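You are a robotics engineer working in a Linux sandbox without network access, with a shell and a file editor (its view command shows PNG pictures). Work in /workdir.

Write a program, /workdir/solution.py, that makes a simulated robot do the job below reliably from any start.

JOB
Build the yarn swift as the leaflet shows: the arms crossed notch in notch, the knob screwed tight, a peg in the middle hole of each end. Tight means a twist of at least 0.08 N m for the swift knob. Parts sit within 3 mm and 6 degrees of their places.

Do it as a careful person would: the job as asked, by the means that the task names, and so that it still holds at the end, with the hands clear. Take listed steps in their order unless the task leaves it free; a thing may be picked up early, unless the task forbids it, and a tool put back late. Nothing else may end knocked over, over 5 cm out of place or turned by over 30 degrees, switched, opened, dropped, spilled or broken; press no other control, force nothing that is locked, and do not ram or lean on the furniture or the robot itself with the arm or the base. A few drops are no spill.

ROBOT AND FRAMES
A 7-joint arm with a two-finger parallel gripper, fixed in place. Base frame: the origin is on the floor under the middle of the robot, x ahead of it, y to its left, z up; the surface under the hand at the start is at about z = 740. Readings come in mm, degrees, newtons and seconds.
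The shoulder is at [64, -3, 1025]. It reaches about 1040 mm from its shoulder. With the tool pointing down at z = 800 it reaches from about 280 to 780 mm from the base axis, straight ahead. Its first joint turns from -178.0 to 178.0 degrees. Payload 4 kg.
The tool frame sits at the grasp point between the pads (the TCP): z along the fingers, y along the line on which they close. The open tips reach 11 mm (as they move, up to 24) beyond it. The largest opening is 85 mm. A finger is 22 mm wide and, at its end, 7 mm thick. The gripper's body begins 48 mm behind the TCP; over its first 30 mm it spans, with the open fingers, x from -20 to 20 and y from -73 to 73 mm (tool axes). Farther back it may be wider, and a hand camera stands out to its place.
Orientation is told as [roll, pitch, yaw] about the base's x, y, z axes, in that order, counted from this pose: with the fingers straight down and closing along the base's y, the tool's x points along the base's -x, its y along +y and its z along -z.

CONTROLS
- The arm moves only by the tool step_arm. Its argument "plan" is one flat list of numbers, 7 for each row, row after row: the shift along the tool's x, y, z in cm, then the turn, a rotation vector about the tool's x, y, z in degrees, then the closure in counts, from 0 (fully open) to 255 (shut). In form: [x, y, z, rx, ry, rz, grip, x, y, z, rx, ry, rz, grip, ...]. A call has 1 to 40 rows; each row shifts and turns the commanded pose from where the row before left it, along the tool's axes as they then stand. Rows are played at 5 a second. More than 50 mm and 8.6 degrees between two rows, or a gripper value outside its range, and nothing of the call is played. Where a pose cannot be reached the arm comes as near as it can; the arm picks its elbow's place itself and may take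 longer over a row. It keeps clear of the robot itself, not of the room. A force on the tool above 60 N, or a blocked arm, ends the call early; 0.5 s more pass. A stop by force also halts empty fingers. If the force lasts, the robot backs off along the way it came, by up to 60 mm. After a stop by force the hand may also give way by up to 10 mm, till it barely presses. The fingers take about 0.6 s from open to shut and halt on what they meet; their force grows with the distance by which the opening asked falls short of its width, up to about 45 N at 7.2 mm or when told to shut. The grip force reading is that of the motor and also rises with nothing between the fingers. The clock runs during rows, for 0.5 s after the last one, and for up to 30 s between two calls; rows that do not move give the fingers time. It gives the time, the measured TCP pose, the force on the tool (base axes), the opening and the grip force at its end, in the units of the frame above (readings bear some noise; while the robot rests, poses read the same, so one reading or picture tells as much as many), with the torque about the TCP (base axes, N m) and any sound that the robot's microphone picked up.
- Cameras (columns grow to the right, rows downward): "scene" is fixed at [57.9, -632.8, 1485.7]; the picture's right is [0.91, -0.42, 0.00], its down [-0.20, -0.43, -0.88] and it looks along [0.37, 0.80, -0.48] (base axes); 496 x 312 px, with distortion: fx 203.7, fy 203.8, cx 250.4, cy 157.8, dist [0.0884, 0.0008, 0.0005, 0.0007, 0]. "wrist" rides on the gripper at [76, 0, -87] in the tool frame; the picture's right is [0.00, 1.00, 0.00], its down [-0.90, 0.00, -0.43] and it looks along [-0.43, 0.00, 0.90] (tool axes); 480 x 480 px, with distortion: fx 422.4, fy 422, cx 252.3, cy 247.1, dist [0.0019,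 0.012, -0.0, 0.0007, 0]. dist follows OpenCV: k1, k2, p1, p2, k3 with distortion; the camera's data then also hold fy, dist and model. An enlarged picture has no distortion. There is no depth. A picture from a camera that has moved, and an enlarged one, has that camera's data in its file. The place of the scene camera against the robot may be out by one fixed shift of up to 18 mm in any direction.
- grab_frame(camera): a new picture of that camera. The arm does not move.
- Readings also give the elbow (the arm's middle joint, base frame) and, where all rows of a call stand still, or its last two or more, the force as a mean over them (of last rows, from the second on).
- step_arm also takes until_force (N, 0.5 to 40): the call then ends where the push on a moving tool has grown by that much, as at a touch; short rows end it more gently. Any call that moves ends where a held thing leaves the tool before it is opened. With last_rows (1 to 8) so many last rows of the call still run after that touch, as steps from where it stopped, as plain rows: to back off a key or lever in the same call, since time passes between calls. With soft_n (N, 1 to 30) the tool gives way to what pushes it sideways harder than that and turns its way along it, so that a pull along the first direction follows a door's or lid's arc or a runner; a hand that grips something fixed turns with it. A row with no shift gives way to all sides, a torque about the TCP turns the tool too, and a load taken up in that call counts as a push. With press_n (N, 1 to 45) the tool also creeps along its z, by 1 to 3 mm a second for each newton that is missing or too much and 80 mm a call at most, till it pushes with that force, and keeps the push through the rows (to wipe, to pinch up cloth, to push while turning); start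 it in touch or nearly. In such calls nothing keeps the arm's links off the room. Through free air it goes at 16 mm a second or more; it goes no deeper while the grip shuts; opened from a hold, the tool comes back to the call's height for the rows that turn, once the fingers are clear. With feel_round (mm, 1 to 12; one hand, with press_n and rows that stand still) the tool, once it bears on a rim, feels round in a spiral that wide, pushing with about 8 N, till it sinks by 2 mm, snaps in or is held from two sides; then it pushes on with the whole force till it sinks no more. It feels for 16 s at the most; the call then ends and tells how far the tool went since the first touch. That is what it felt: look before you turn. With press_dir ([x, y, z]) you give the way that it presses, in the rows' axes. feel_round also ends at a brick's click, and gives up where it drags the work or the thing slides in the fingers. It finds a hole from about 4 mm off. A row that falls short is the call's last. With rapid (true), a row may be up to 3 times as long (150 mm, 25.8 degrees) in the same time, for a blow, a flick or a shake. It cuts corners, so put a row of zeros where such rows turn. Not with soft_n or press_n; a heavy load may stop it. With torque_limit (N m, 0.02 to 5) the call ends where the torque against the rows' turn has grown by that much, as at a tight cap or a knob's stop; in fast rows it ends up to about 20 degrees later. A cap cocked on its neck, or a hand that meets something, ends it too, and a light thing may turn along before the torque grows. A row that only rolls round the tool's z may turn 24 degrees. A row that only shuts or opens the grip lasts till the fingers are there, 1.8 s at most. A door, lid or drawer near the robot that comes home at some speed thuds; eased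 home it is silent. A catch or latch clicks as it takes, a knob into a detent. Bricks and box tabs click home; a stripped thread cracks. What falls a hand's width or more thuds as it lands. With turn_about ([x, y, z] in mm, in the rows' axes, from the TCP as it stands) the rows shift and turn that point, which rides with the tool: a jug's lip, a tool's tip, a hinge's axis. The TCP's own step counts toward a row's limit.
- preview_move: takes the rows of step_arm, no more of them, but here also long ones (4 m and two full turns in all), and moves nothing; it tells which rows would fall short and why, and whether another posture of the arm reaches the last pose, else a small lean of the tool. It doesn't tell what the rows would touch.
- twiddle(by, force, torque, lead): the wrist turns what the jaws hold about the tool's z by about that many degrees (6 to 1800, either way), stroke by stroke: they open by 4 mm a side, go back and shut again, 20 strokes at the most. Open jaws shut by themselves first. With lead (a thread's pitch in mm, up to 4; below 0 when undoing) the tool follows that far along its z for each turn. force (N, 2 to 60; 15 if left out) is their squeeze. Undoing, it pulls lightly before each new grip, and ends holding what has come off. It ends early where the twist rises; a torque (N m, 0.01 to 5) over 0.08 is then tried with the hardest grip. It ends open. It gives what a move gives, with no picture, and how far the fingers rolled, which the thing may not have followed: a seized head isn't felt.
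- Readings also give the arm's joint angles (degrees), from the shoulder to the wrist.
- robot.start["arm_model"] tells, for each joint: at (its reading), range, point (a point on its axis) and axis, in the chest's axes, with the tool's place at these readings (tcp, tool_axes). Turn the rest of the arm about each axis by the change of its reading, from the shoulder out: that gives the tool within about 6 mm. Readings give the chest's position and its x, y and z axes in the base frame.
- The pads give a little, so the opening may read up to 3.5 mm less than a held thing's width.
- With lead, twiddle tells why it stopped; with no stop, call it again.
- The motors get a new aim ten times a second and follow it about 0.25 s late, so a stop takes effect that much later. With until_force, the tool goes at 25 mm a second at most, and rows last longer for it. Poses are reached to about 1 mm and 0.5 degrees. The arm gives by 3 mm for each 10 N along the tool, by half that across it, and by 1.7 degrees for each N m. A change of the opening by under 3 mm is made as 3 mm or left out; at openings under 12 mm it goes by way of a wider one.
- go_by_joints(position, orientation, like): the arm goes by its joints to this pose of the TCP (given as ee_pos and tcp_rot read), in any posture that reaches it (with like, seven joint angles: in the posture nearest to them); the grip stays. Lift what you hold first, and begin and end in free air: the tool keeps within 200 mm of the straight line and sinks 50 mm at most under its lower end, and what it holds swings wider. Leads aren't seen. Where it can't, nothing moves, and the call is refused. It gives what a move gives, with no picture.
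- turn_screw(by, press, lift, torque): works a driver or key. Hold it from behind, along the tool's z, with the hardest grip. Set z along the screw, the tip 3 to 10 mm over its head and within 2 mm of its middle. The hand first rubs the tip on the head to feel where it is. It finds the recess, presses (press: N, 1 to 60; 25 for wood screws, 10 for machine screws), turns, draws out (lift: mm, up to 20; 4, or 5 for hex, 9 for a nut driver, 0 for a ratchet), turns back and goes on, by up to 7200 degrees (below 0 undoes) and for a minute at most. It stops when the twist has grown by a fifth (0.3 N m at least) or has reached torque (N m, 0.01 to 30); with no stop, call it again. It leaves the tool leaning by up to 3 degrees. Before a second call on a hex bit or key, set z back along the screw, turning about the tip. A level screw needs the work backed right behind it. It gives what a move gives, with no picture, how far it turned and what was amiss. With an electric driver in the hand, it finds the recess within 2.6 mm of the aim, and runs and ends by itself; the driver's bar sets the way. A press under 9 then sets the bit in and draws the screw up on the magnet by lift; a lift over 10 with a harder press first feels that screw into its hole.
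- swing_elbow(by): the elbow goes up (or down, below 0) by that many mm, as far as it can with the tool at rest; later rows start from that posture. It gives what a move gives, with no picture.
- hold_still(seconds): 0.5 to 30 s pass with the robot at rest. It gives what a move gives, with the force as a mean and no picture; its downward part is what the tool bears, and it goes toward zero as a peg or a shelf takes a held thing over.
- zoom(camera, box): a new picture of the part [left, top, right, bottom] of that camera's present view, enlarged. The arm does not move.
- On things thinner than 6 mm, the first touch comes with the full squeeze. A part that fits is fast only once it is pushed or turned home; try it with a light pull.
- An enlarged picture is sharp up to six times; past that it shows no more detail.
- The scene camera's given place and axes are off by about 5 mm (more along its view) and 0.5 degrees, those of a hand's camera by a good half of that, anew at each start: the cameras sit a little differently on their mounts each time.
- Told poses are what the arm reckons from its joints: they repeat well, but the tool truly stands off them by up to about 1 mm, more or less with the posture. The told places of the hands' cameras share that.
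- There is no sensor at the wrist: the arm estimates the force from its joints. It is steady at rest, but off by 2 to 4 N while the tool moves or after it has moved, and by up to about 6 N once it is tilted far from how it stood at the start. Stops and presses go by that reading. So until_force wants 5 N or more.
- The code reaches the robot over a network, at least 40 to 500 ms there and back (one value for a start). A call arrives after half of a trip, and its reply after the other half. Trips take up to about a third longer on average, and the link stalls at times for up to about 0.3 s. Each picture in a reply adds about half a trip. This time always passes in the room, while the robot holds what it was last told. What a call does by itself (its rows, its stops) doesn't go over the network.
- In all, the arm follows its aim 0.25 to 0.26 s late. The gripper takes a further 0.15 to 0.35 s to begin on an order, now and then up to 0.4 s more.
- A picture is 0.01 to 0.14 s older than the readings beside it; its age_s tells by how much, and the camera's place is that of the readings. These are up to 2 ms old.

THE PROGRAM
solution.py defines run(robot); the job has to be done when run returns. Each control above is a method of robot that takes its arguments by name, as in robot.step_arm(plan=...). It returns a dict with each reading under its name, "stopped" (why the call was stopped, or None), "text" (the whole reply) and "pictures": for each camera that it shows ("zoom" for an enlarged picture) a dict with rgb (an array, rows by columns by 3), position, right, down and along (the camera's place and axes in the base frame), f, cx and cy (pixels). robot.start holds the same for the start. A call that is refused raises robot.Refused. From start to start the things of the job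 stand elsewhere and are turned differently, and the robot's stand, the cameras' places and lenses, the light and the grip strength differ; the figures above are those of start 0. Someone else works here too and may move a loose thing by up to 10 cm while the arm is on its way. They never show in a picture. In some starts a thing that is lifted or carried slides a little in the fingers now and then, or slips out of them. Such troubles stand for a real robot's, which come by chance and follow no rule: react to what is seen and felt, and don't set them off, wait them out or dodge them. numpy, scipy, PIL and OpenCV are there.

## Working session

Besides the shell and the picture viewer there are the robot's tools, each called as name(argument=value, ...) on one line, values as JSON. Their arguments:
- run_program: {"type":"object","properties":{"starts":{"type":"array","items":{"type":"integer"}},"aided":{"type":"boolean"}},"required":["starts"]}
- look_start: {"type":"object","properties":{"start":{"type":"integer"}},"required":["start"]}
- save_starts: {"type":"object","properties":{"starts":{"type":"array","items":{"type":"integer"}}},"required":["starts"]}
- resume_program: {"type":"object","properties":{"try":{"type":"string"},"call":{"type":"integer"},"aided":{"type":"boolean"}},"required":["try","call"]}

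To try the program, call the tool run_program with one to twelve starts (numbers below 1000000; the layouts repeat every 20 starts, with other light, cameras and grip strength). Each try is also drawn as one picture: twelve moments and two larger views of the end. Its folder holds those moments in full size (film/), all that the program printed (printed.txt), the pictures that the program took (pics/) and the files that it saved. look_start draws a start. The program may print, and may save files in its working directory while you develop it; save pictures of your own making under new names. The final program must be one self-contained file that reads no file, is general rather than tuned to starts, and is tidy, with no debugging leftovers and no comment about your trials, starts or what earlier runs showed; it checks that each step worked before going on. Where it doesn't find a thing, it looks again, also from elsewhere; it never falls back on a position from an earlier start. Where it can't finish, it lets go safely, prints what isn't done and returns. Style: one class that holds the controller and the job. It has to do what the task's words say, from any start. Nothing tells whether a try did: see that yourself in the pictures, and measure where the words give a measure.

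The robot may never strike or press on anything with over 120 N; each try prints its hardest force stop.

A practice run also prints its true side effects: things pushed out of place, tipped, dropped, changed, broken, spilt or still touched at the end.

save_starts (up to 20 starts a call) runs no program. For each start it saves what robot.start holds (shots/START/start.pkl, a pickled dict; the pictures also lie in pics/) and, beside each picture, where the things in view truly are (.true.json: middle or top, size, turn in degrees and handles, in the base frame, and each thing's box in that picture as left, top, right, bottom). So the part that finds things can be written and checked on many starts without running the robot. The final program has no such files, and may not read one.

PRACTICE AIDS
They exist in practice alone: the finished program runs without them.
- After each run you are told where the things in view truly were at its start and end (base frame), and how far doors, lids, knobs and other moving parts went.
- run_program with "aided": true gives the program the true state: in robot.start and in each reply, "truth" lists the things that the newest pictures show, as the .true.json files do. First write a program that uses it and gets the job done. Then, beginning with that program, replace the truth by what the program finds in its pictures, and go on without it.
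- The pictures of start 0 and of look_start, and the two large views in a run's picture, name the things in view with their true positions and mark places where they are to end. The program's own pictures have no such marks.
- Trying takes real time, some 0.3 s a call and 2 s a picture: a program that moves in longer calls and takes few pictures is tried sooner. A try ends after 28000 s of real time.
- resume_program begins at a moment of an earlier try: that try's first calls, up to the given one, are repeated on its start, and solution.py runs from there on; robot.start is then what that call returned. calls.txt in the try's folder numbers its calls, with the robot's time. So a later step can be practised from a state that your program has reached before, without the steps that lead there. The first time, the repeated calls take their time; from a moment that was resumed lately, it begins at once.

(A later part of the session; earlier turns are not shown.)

View /workdir/v/w0.png

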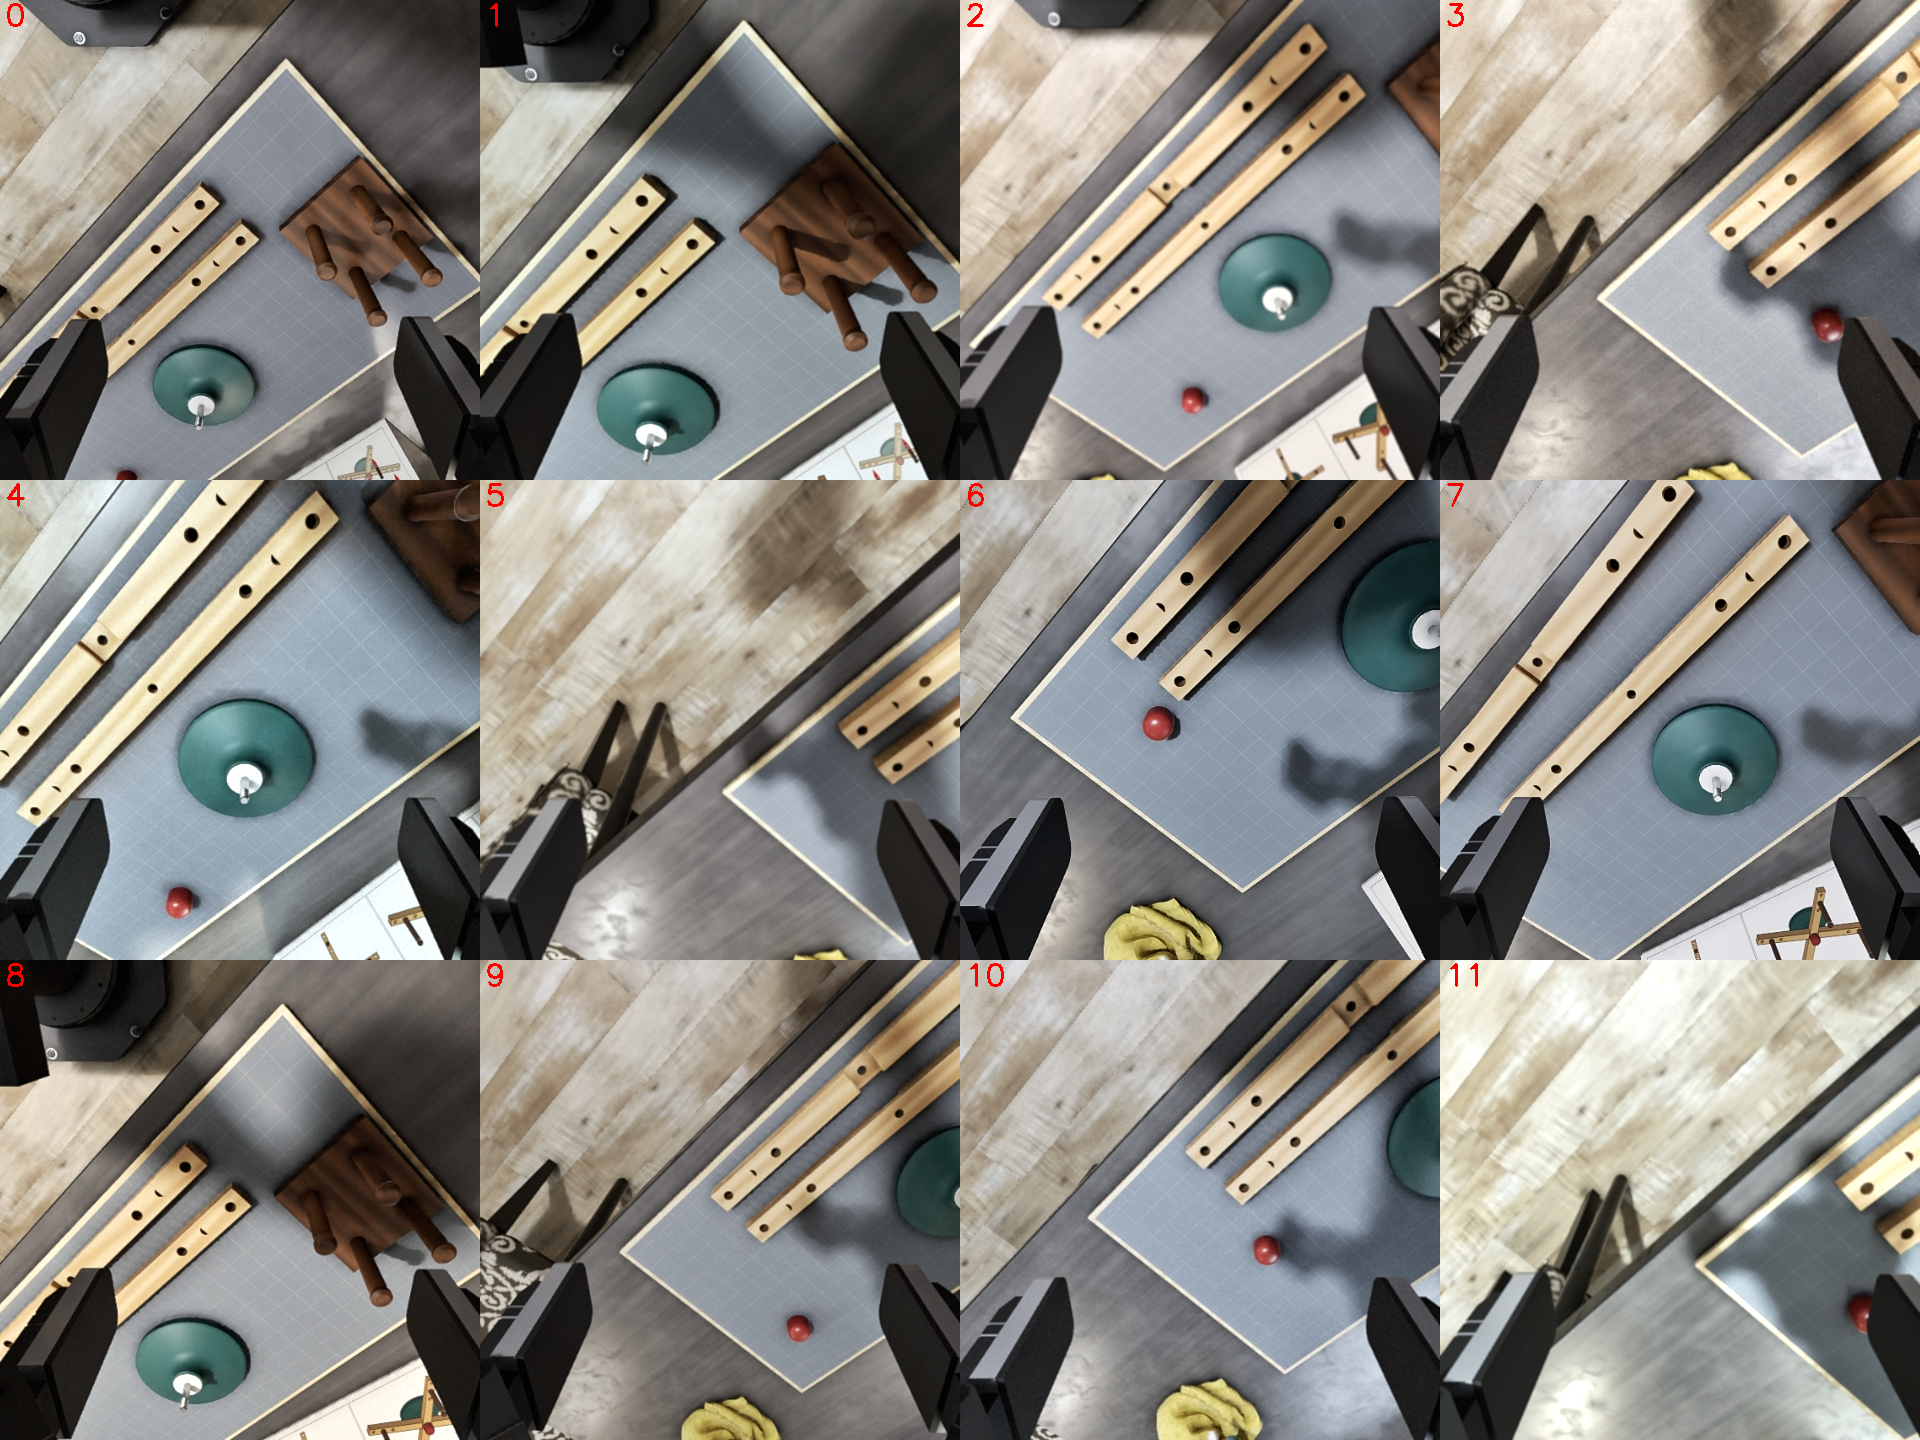

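View /workdir/v/s0.png

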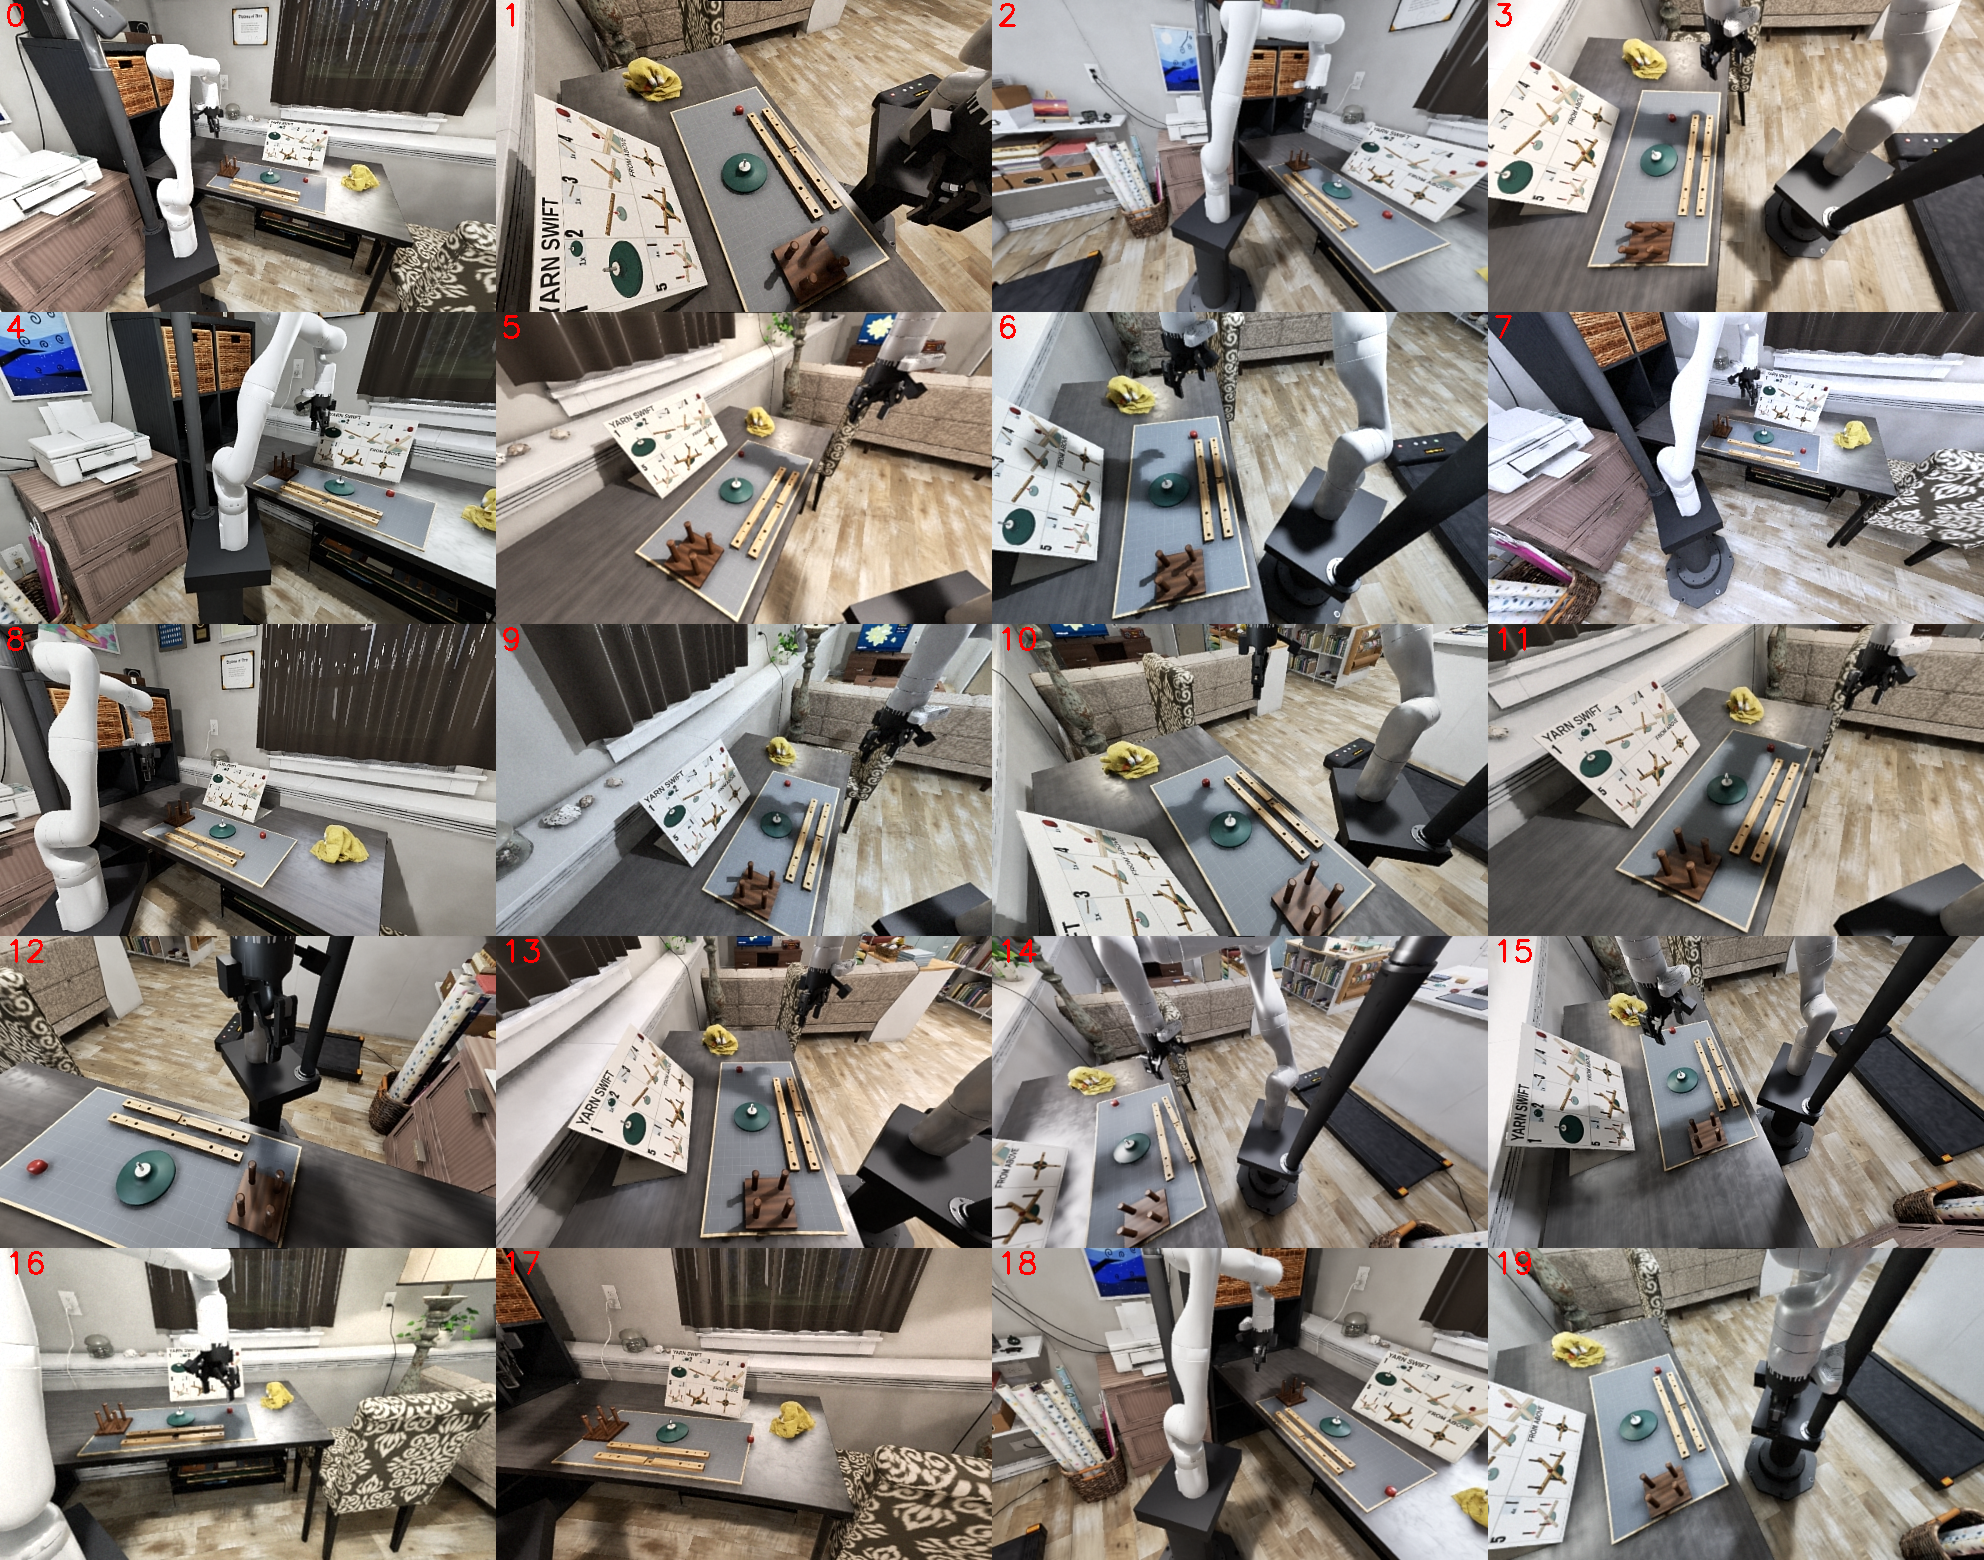

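```bash
cd /workdir; cat > base.py <<'E'
import numpy as np, cv2, pickle
from scipy.spatial.transform import Rotation as Rot
R0=np.diag([-1.,1,-1])
def rot(yaw,pitch=0,roll=0): return Rot.from_euler('xyz',[roll,pitch,yaw],degrees=True).as_matrix()@R0
class B:
    def __init__(s,robot):
        s.r=robot; s.take(robot.start); s.g=0; s.cp=s.p.copy(); s.cR=s.R.copy(); s.n=0
    def take(s,d):
        s.d=d
        if 'ee_pos' in d:
            s.p=np.array(d['ee_pos'],float); a=d['tcp_rot']; s.R=rot(a[2],a[1],a[0])
        return d
    def rows(s,p,R,step=40,dstep=8,g=None,hold=0):
        g=s.g if g is None else g
        rv=Rot.from_matrix(s.cR.T@R).as_rotvec()
        n=int(max(1,np.ceil(np.linalg.norm(p-s.cp)/step),np.ceil(np.degrees(np.linalg.norm(rv))/dstep)))
        out=[];Rk=s.cR.copy()
        for k in range(n):
            out+=list(Rk.T@(p-s.cp)/n/10)+list(np.degrees(rv)/n)+[g]
            Rk=Rk@Rot.from_rotvec(rv/n).as_matrix()
        for k in range(hold): out+=[0]*6+[g]
        return [float(x) for x in out]
    def go(s,p,R=None,step=40,dstep=8,g=None,hold=0,**kw):
        p=np.array(p,float); R=s.cR if R is None else R
        d=s.take(s.r.step_arm(plan=s.rows(p,R,step,dstep,g,hold),**kw))
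        if g is not None: s.g=g
        s.cp=p;s.cR=R
        if d['stopped']: s.cp=s.p.copy(); s.cR=s.R.copy()
        print('go',np.round(p,1),'->',d['ee_pos'],d['tcp_rot'],'F',d['ft_force'],'T',d['wrist_torque'],'w',d['grip_width'],d['grasp_force'],'t',d['clock'],d['stopped'],list(d.get('pictures',{})))
        return d
E
cat base.py > solution.py; cat >> solution.py <<'E'
def run(robot):
    b=B(robot)
    print(robot.start.get('truth'))
    c=np.array([597,258.]); u=np.array([1,-1])/2**.5; v=np.array([1,1])/2**.5
    def P(a,bb,z): return np.array([*(c+a*u+bb*v),z])
    d=b.go(P(-20,-20,1050),rot(45))
    print(d['text']); print(d.keys())
    robot.grab_frame(camera='wrist')
    d=b.go(P(-20,0,1000),rot(45,-45))
    d=robot.grab_frame(camera='wrist'); print(d['text']); print(d.keys())
    for box in ([0,0,480,480],[0,60,240,300],[240,60,480,300],[0,200,240,440],[240,200,480,440],[120,60,360,300]):
        d=robot.zoom(camera='wrist',box=box)
        print({k:(v if k!='rgb' else v.shape) for k,v in d['pictures']['zoom'].items()}, d['text'])
    b.go(P(0,-130,950),rot(45))
    b.go(P(0,-130,840),rot(45))
    robot.zoom(camera='wrist',box=[120,120,360,360])
    b.go(P(150,-130,840),rot(45))
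    robot.zoom(camera='wrist',box=[120,120,360,360])
    b.go(P(150,-130,900),rot(45))
    b.go(P(0,20,900),rot(45))
    robot.zoom(camera='wrist',box=[120,120,360,360])
    b.go(P(0,-20,870),rot(45,-30))
    robot.zoom(camera='wrist',box=[120,120,360,360])
    b.go(P(214,60,900),rot(45))
    b.go(P(214,60,820),rot(45))
    robot.zoom(camera='wrist',box=[120,120,360,360])
    b.go(P(214,60,950),rot(45))
    b.go(P(-275,-30,950),rot(45))
    robot.zoom(camera='wrist',box=[120,120,360,360])
    b.go(P(-275,-90,900),rot(45,-30))
    robot.zoom(camera='wrist',box=[120,120,360,360])
E
```

```text
(no output)
```

run_program(starts=[0], aided=true)

```text
start 0: the program ran to its end; ended at 26 s after 28 calls; force stops 0; side effects: none; picture: runs/003_start0/film.png
truly, at the start (base frame, mm): swift arm middle [501.0, 162.0, 758.0], turned -45.0 degrees; swift arm middle [542.0, 202.0, 758.0], turned -45.0 degrees; swift peg middle [402.0, 410.0, 802.0], turned -45.0 degrees; swift peg middle [360.0, 452.0, 802.0], turned -45.0 degrees; swift peg middle [452.0, 459.0, 802.0], turned -45.0 degrees; swift peg middle [409.0, 502.0, 802.0], turned -45.0 degrees; swift knob middle [800.0, 159.0, 762.0], turned -144.0 degrees; yarn swift project board middle [597.0, 258.0, 752.0], turned -45.0 degrees
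truly, at the end (base frame, mm): swift arm middle [501.0, 162.0, 758.0], turned -45.0 degrees; swift arm middle [542.0, 202.0, 758.0], turned -45.0 degrees; swift peg middle [402.0, 410.0, 802.0], turned -45.0 degrees; swift peg middle [360.0, 452.0, 802.0], turned -45.0 degrees; swift peg middle [452.0, 459.0, 802.0], turned -45.0 degrees; swift peg middle [409.0, 502.0, 802.0], turned -45.0 degrees; swift knob middle [800.0, 159.0, 762.0], turned -144.0 degrees; yarn swift project board middle [597.0, 258.0, 752.0], turned -45.0 degrees; swift foot middle [621.0, 282.0, 785.0], turned -45.0 degrees
83, -0.3318]), 'f': 844.6, 'cx': 25.3, 'cy': 374.0, 'age_s': 0.043, 'rgb': (480, 480, 3)} 2.00 times; it has an f, cx and cy of its own
{'position': array([ 502. ,  191.6, 1006.6]), 'right': array([-0.7081,  0.7062,  0.0018]), 'down': array([0.2355, 0.2338, 0.9433]), 'along': array([ 0.6657,  0.6683, -0.3318]), 'f': 844.6, 'cx': 504.1, 'cy': 94.2, 'age_s': 0.046, 'rgb': (480, 480, 3)} 2.00 times; it has an f, cx and cy of its own
{'position': array([ 502. ,  191.6, 1006.6]), 'right': array([-0.708 ,  0.7062,  0.0018]), 'down': array([0.2355, 0.2338, 0.9433]), 'along': array([ 0.6657,  0.6683, -0.3318]), 'f': 844.6, 'cx': 25.3, 'cy': 94.2, 'age_s': 0.026, 'rgb': (480, 480, 3)} 2.00 times; it has an f, cx and cy of its own
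{'position': array([ 502. ,  191.6, 1006.6]), 'right': array([-0.708 ,  0.7062,  0.0018]), 'down': array([0.2355, 0.2338, 0.9433]), 'along': array([ 0.6657,  0.6682, -0.3318]), 'f': 844.6, 'cx': 264.6, 'cy': 374.0, 'age_s': 0.029, 'rgb': (480, 480, 3)} 2.00 times; it has an f, cx and cy of its own
go [505.1 166.1 950. ] -> [504.5, 165.6, 950.0] [0.2, -0.2, 45.0] F [0.2, -1.3, 0.6] T [0.11, 0.22, 0.02] w 85.2 0.1 t 7.7 None []
go [505.1 166.1 840. ] -> [504.9, 166.5, 839.0] [0.1, 0.0, 45.0] F [0.6, 0.4, -0.4] T [-0.07, -0.03, 0.05] w 85.2 0.0 t 8.9 None []
go [611.1  60.  840. ] -> [611.5, 59.6, 840.0] [0.4, -0.1, 45.0] F [0.7, 0.1, 0.0] T [-0.14, 0.1, 0.14] w 85.2 0.0 t 10.5 None []
go [611.1  60.  900. ] -> [611.4, 59.4, 899.9] [0.1, -0.1, 45.0] F [-0.2, -0.2, 0.0] T [-0.24, 0.02, 0.28] w 85.2 0.2 t 11.7 None []
go [611.1 272.1 900. ] -> [610.7, 272.1, 899.3] [0.0, 0.1, 44.9] F [-0.2, 0.2, -0.4] T [-0.21, -0.08, 0.02] w 85.2 0.1 t 13.5 None []
go [582.9 243.9 870. ] -> [583.1, 243.7, 870.0] [0.2, -30.2, 45.1] F [-0.5, -1.8, -1.8] T [0.27, -0.24, 0.05] w 85.2 0.0 t 15.3 None []
go [790.7 149.1 900. ] -> [704.9, 187.7, 887.3] [0.3, -12.2, 44.9] F [0.1, -1.2, -1.4] T [0.0, 0.01, 0.13] w 85.2 0.1 t 17.3 None []
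go [790.7 149.1 820. ] -> [717.6, 200.4, 809.7] [0.2, -12.3, 44.9] F [0.8, -0.1, -0.2] T [-0.15, -0.05, 0.02] w 85.2 0.0 t 18.3 None []
go [790.7 149.1 950. ] -> [700.3, 182.3, 915.5] [0.2, -12.3, 44.9] F [0.6, -0.4, -0.6] T [0.07, 0.04, 0.13] w 85.2 0.0 t 19.9 None []
go [381.3 431.2 950. ] -> [295.7, 468.0, 897.2] [0.0, -12.4, 44.7] F [1.6, -0.4, -0.2] T [-0.11, 0.24, 0.14] w 85.2 0.0 t 23.9 None []
go [338.9 388.8 900. ] -> [261.2, 434.2, 835.0] [0.6, -42.5, 44.4] F [-0.5, -2.5, -1.5] T [0.14, -0.45, 0.26] w 85.2 0.0 t 25.5 None []
```

```bash
cd /workdir; cat runs/003_start0/printed.txt | cut -c1-600 | head -50; ls runs/003_start0 runs/003_start0/pics; cat runs/003_start0/calls.txt | cut -c1-200
```

```text
[{'name': 'swift arm', 'centre': [501.0, 162.0, 758.0], 'size': [400.0, 26.0, 18.0], 'yaw': -45.0, 'tilt': 0, 'foot_top_z': [749.0, 767.0]}, {'name': 'swift arm', 'centre': [542.0, 202.0, 758.0], 'size': [400.0, 26.0, 18.0], 'yaw': -45.0, 'tilt': 180, 'foot_top_z': [749.0, 767.0]}, {'name': 'swift peg', 'centre': [402.0, 410.0, 802.0], 'size': [17.0, 17.0, 104.0], 'yaw': -45.0, 'tilt': 0, 'foot_top_z': [750.0, 854.0]}, {'name': 'swift peg', 'centre': [360.0, 452.0, 802.0], 'size': [17.0, 17.0, 104.0], 'yaw': -45.0, 'tilt': 0, 'foot_top_z': [750.0, 854.0]}, {'name': 'swift peg', 'centre': [452.
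go [ 568.7  258.  1050. ] -> [570.0, 257.0, 1049.5] [0.2, 0.1, 44.9] F [-0.3, 0.1, -0.1] T [0.1, -0.03, 0.18] w 85.2 0.0 t 2.5 None []
clock: 2.5
ee_pos: [570.0, 257.0, 1049.5]
tcp_rot: [0.2, 0.1, 44.9]
ft_force: [-0.3, 0.1, -0.1]
wrist_torque: [0.1, -0.03, 0.18]
grip_width: 85.2
grasp_force: 0.0
joint angles: [5.0, 48.9, -63.2, 50.6, 42.7, 99.0, 175.6]
elbow: [373.2, 19.2, 1306.0]
joints allow a turn about the tool's z of: [360.0, 0.0]
chest position: [-0.1, 0.1, 1024.8]
chest axes: [[1.0, -0.0001, 0.0], [0.0001, 1.0, 0.0], [0.0, 0.0, 1.0]]
dict_keys(['stopped', 'text', 'clock', 'ee_pos', 'tcp_rot', 'ft_force', 'wrist_torque', 'grip_width', 'grasp_force', 'joint angles', 'elbow', "joints allow a turn about the tool's z of", 'chest position', 'chest axes', 'truth', 'pictures'])
go [ 582.9  272.1 1000. ] -> [583.2, 272.3, 1000.4] [0.0, -45.1, 45.1] F [-1.1, -2.7, -1.4] T [0.11, -0.39, 0.14] w 85.2 0.0 t 4.6 None []
taken
dict_keys(['stopped', 'text', 'taken', 'truth', 'pictures'])
{'position': array([ 502.1,  191.4, 1006.6]), 'right': array([-0.708 ,  0.7062,  0.0012]), 'down': array([0.2351, 0.2341, 0.9434]), 'along': array([ 0.6659,  0.6681, -0.3318]), 'f': 422.8, 'cx': 252.4, 'cy': 246.9, 'age_s': 0.026, 'rgb': (480, 480, 3)} 1.00 times; it has an f, cx and cy of its own
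{'position': array([ 502. ,  191.5, 1006.6]), 'right': array([-0.708 ,  0.7062,  0.0015]), 'down': array([0.2353, 0.2339, 0.9434]), 'along': array([ 0.6658,  0.6682, -0.3318]), 'f': 844.6, 'cx': 504.1, 'cy': 374.0, 'age_s': 0.029, 'rgb': (480, 480, 3)} 2.00 times; it has an f, cx and cy of its own
{'position': array([ 502. ,  191.6, 1006.6]), 'right': array([-0.7081,  0.7062,  0.0018]), 'down': array([0.2355, 0.2338, 0.9433]), 'along': array([ 0.6657,  0.6683, -0.3318]), 'f': 844.6, 'cx': 25.3, 'cy': 374.0, 'age_s': 0.043, 'rgb': (480, 480, 3)} 2.00 times; it has an f, cx and cy of its own
{'position': array([ 502. ,  191.6, 1006.6]), 'right': array([-0.7081,  0.7062,  0.0018]), 'down': array([0.2355, 0.2338, 0.9433]), 'along': array([ 0.6657,  0.6683, -0.3318]), 'f': 844.6, 'cx': 504.1, 'cy': 94.2, 'age_s': 0.046, 'rgb': (480, 480, 3)} 2.00 times; it has an f, cx and cy of its own
{'position': array([ 502. ,  191.6, 1006.6]), 'right': array([-0.708 ,  0.7062,  0.0018]), 'down': array([0.2355, 0.2338, 0.9433]), 'along': array([ 0.6657,  0.6683, -0.3318]), 'f': 844.6, 'cx': 25.3, 'cy': 94.2, 'age_s': 0.026, 'rgb': (480, 480, 3)} 2.00 times; it has an f, cx and cy of its own
{'position': array([ 502. ,  191.6, 1006.6]), 'right': array([-0.708 ,  0.7062,  0.0018]), 'down': array([0.2355, 0.2338, 0.9433]), 'along': array([ 0.6657,  0.6682, -0.3318]), 'f': 844.6, 'cx': 264.6, 'cy': 374.0, 'age_s': 0.029, 'rgb': (480, 480, 3)} 2.00 times; it has an f, cx and cy of its own
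go [505.1 166.1 950. ] -> [504.5, 165.6, 950.0] [0.2, -0.2, 45.0] F [0.2, -1.3, 0.6] T [0.11, 0.22, 0.02] w 85.2 0.1 t 7.7 None []
go [505.1 166.1 840. ] -> [504.9, 166.5, 839.0] [0.1, 0.0, 45.0] F [0.6, 0.4, -0.4] T [-0.07, -0.03, 0.05] w 85.2 0.0 t 8.9 None []
go [611.1  60.  840. ] -> [611.5, 59.6, 840.0] [0.4, -0.1, 45.0] F [0.7, 0.1, 0.0] T [-0.14, 0.1, 0.14] w 85.2 0.0 t 10.5 None []
go [611.1  60.  900. ] -> [611.4, 59.4, 899.9] [0.1, -0.1, 45.0] F [-0.2, -0.2, 0.0] T [-0.24, 0.02, 0.28] w 85.2 0.2 t 11.7 None []
go [611.1 272.1 900. ] -> [610.7, 272.1, 899.3] [0.0, 0.1, 44.9] F [-0.2, 0.2, -0.4] T [-0.21, -0.08, 0.02] w 85.2 0.1 t 13.5 None []
go [582.9 243.9 870. ] -> [583.1, 243.7, 870.0] [0.2, -30.2, 45.1] F [-0.5, -1.8, -1.8] T [0.27, -0.24, 0.05] w 85.2 0.0 t 15.3 None []
go [790.7 149.1 900. ] -> [704.9, 187.7, 887.3] [0.3, -12.2, 44.9] F [0.1, -1.2, -1.4] T [0.0, 0.01, 0.13] w 85.2 0.1 t 17.3 None []
go [790.7 149.1 820. ] -> [717.6, 200.4, 809.7] [0.2, -12.3, 44.9] F [0.8, -0.1, -0.2] T [-0.15, -0.05, 0.02] w 85.2 0.0 t 18.3 None []
go [790.7 149.1 950. ] -> [700.3, 182.3, 915.5] [0.2, -12.3, 44.9] F [0.6, -0.4, -0.6] T [0.07, 0.04, 0.13] w 85.2 0.0 t 19.9 None []
go [381.3 431.2 950. ] -> [295.7, 468.0, 897.2] [0.0, -12.4, 44.7] F [1.6, -0.4, -0.2] T [-0.11, 0.24, 0.14] w 85.2 0.0 t 23.9 None []
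go [338.9 388.8 900. ] -> [261.2, 434.2, 835.0] [0.6, -42.5, 44.4] F [-0.5, -2.5, -1.5] T [0.14, -0.45, 0.26] w 85.2 0.0 t 25.5 None []
runs/003_start0:
calls.txt
film
film.png
pics
printed.txt
solution.py

runs/003_start0/pics:
000_scene.json
000_scene.png
000_wrist.json
000_wrist.png
002_wrist.json
002_wrist.png
004_wrist.json
004_wrist.png
005_zoom.json
005_zoom.png
006_zoom.json
006_zoom.png
008_zoom.json
008_zoom.png
009_zoom.json
009_zoom.png
010_zoom.json
010_zoom.png
011_zoom.json
011_zoom.png
014_zoom.json
014_zoom.png
017_zoom.json
017_zoom.png
020_zoom.json
020_zoom.png
022_zoom.json
022_zoom.png
026_zoom.json
026_zoom.png
030_zoom.json
030_zoom.png
032_zoom.json
032_zoom.png
1 2.5 s step_arm
2 2.6 s grab_frame
3 4.6 s step_arm
4 4.8 s grab_frame
5 4.9 s zoom
6 5.1 s zoom
7 5.3 s zoom
8 5.4 s zoom
9 5.6 s zoom
10 5.8 s zoom
11 7.7 s step_arm
12 8.9 s step_arm
13 9.0 s zoom
14 10.5 s step_arm
15 10.7 s zoom
16 11.7 s step_arm
17 13.5 s step_arm
18 13.6 s zoom
19 15.3 s step_arm
20 15.4 s zoom
21 17.3 s step_arm
22 18.3 s step_arm
23 18.4 s zoom
24 19.9 s step_arm
25 23.9 s step_arm
26 23.9 s zoom
27 25.5 s step_arm
28 25.6 s zoom
```

```bash
cd /workdir; cat > mo.py <<'E'
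import sys,cv2,numpy as np,os
out,cols,scale=sys.argv[1],int(sys.argv[2]),float(sys.argv[3])
I=[]
for f in sys.argv[4:]:
    im=cv2.imread(f); im=cv2.resize(im,None,fx=scale,fy=scale,interpolation=cv2.INTER_CUBIC if scale>1 else cv2.INTER_AREA)
    cv2.putText(im,'/'.join(f.split('/')[1:]).replace('pics/','')[-30:],(3,14),0,.45,(0,0,255),1); I.append(im)
h=max(i.shape[0] for i in I);w=max(i.shape[1] for i in I)
I=[cv2.copyMakeBorder(i,0,h-i.shape[0],0,w-i.shape[1],0) for i in I]
while len(I)%cols: I.append(I[0]*0)
cv2.imwrite(out,np.vstack([np.hstack(I[k:k+cols]) for k in range(0,len(I),cols)]))
E
cd runs/003_start0/pics; cd /workdir; P=runs/003_start0/pics; python3 mo.py v/a.png 2 1.6 $P/006_zoom.png $P/008_zoom.png $P/009_zoom.png $P/010_zoom.png;  python3 mo.py v/b.png 3 1 $P/002_wrist.png $P/004_wrist.png $P/014_zoom.png $P/017_zoom.png $P/020_zoom.png $P/022_zoom.png $P/026_zoom.png $P/030_zoom.png $P/032_zoom.png
```

```text
(no output)
```

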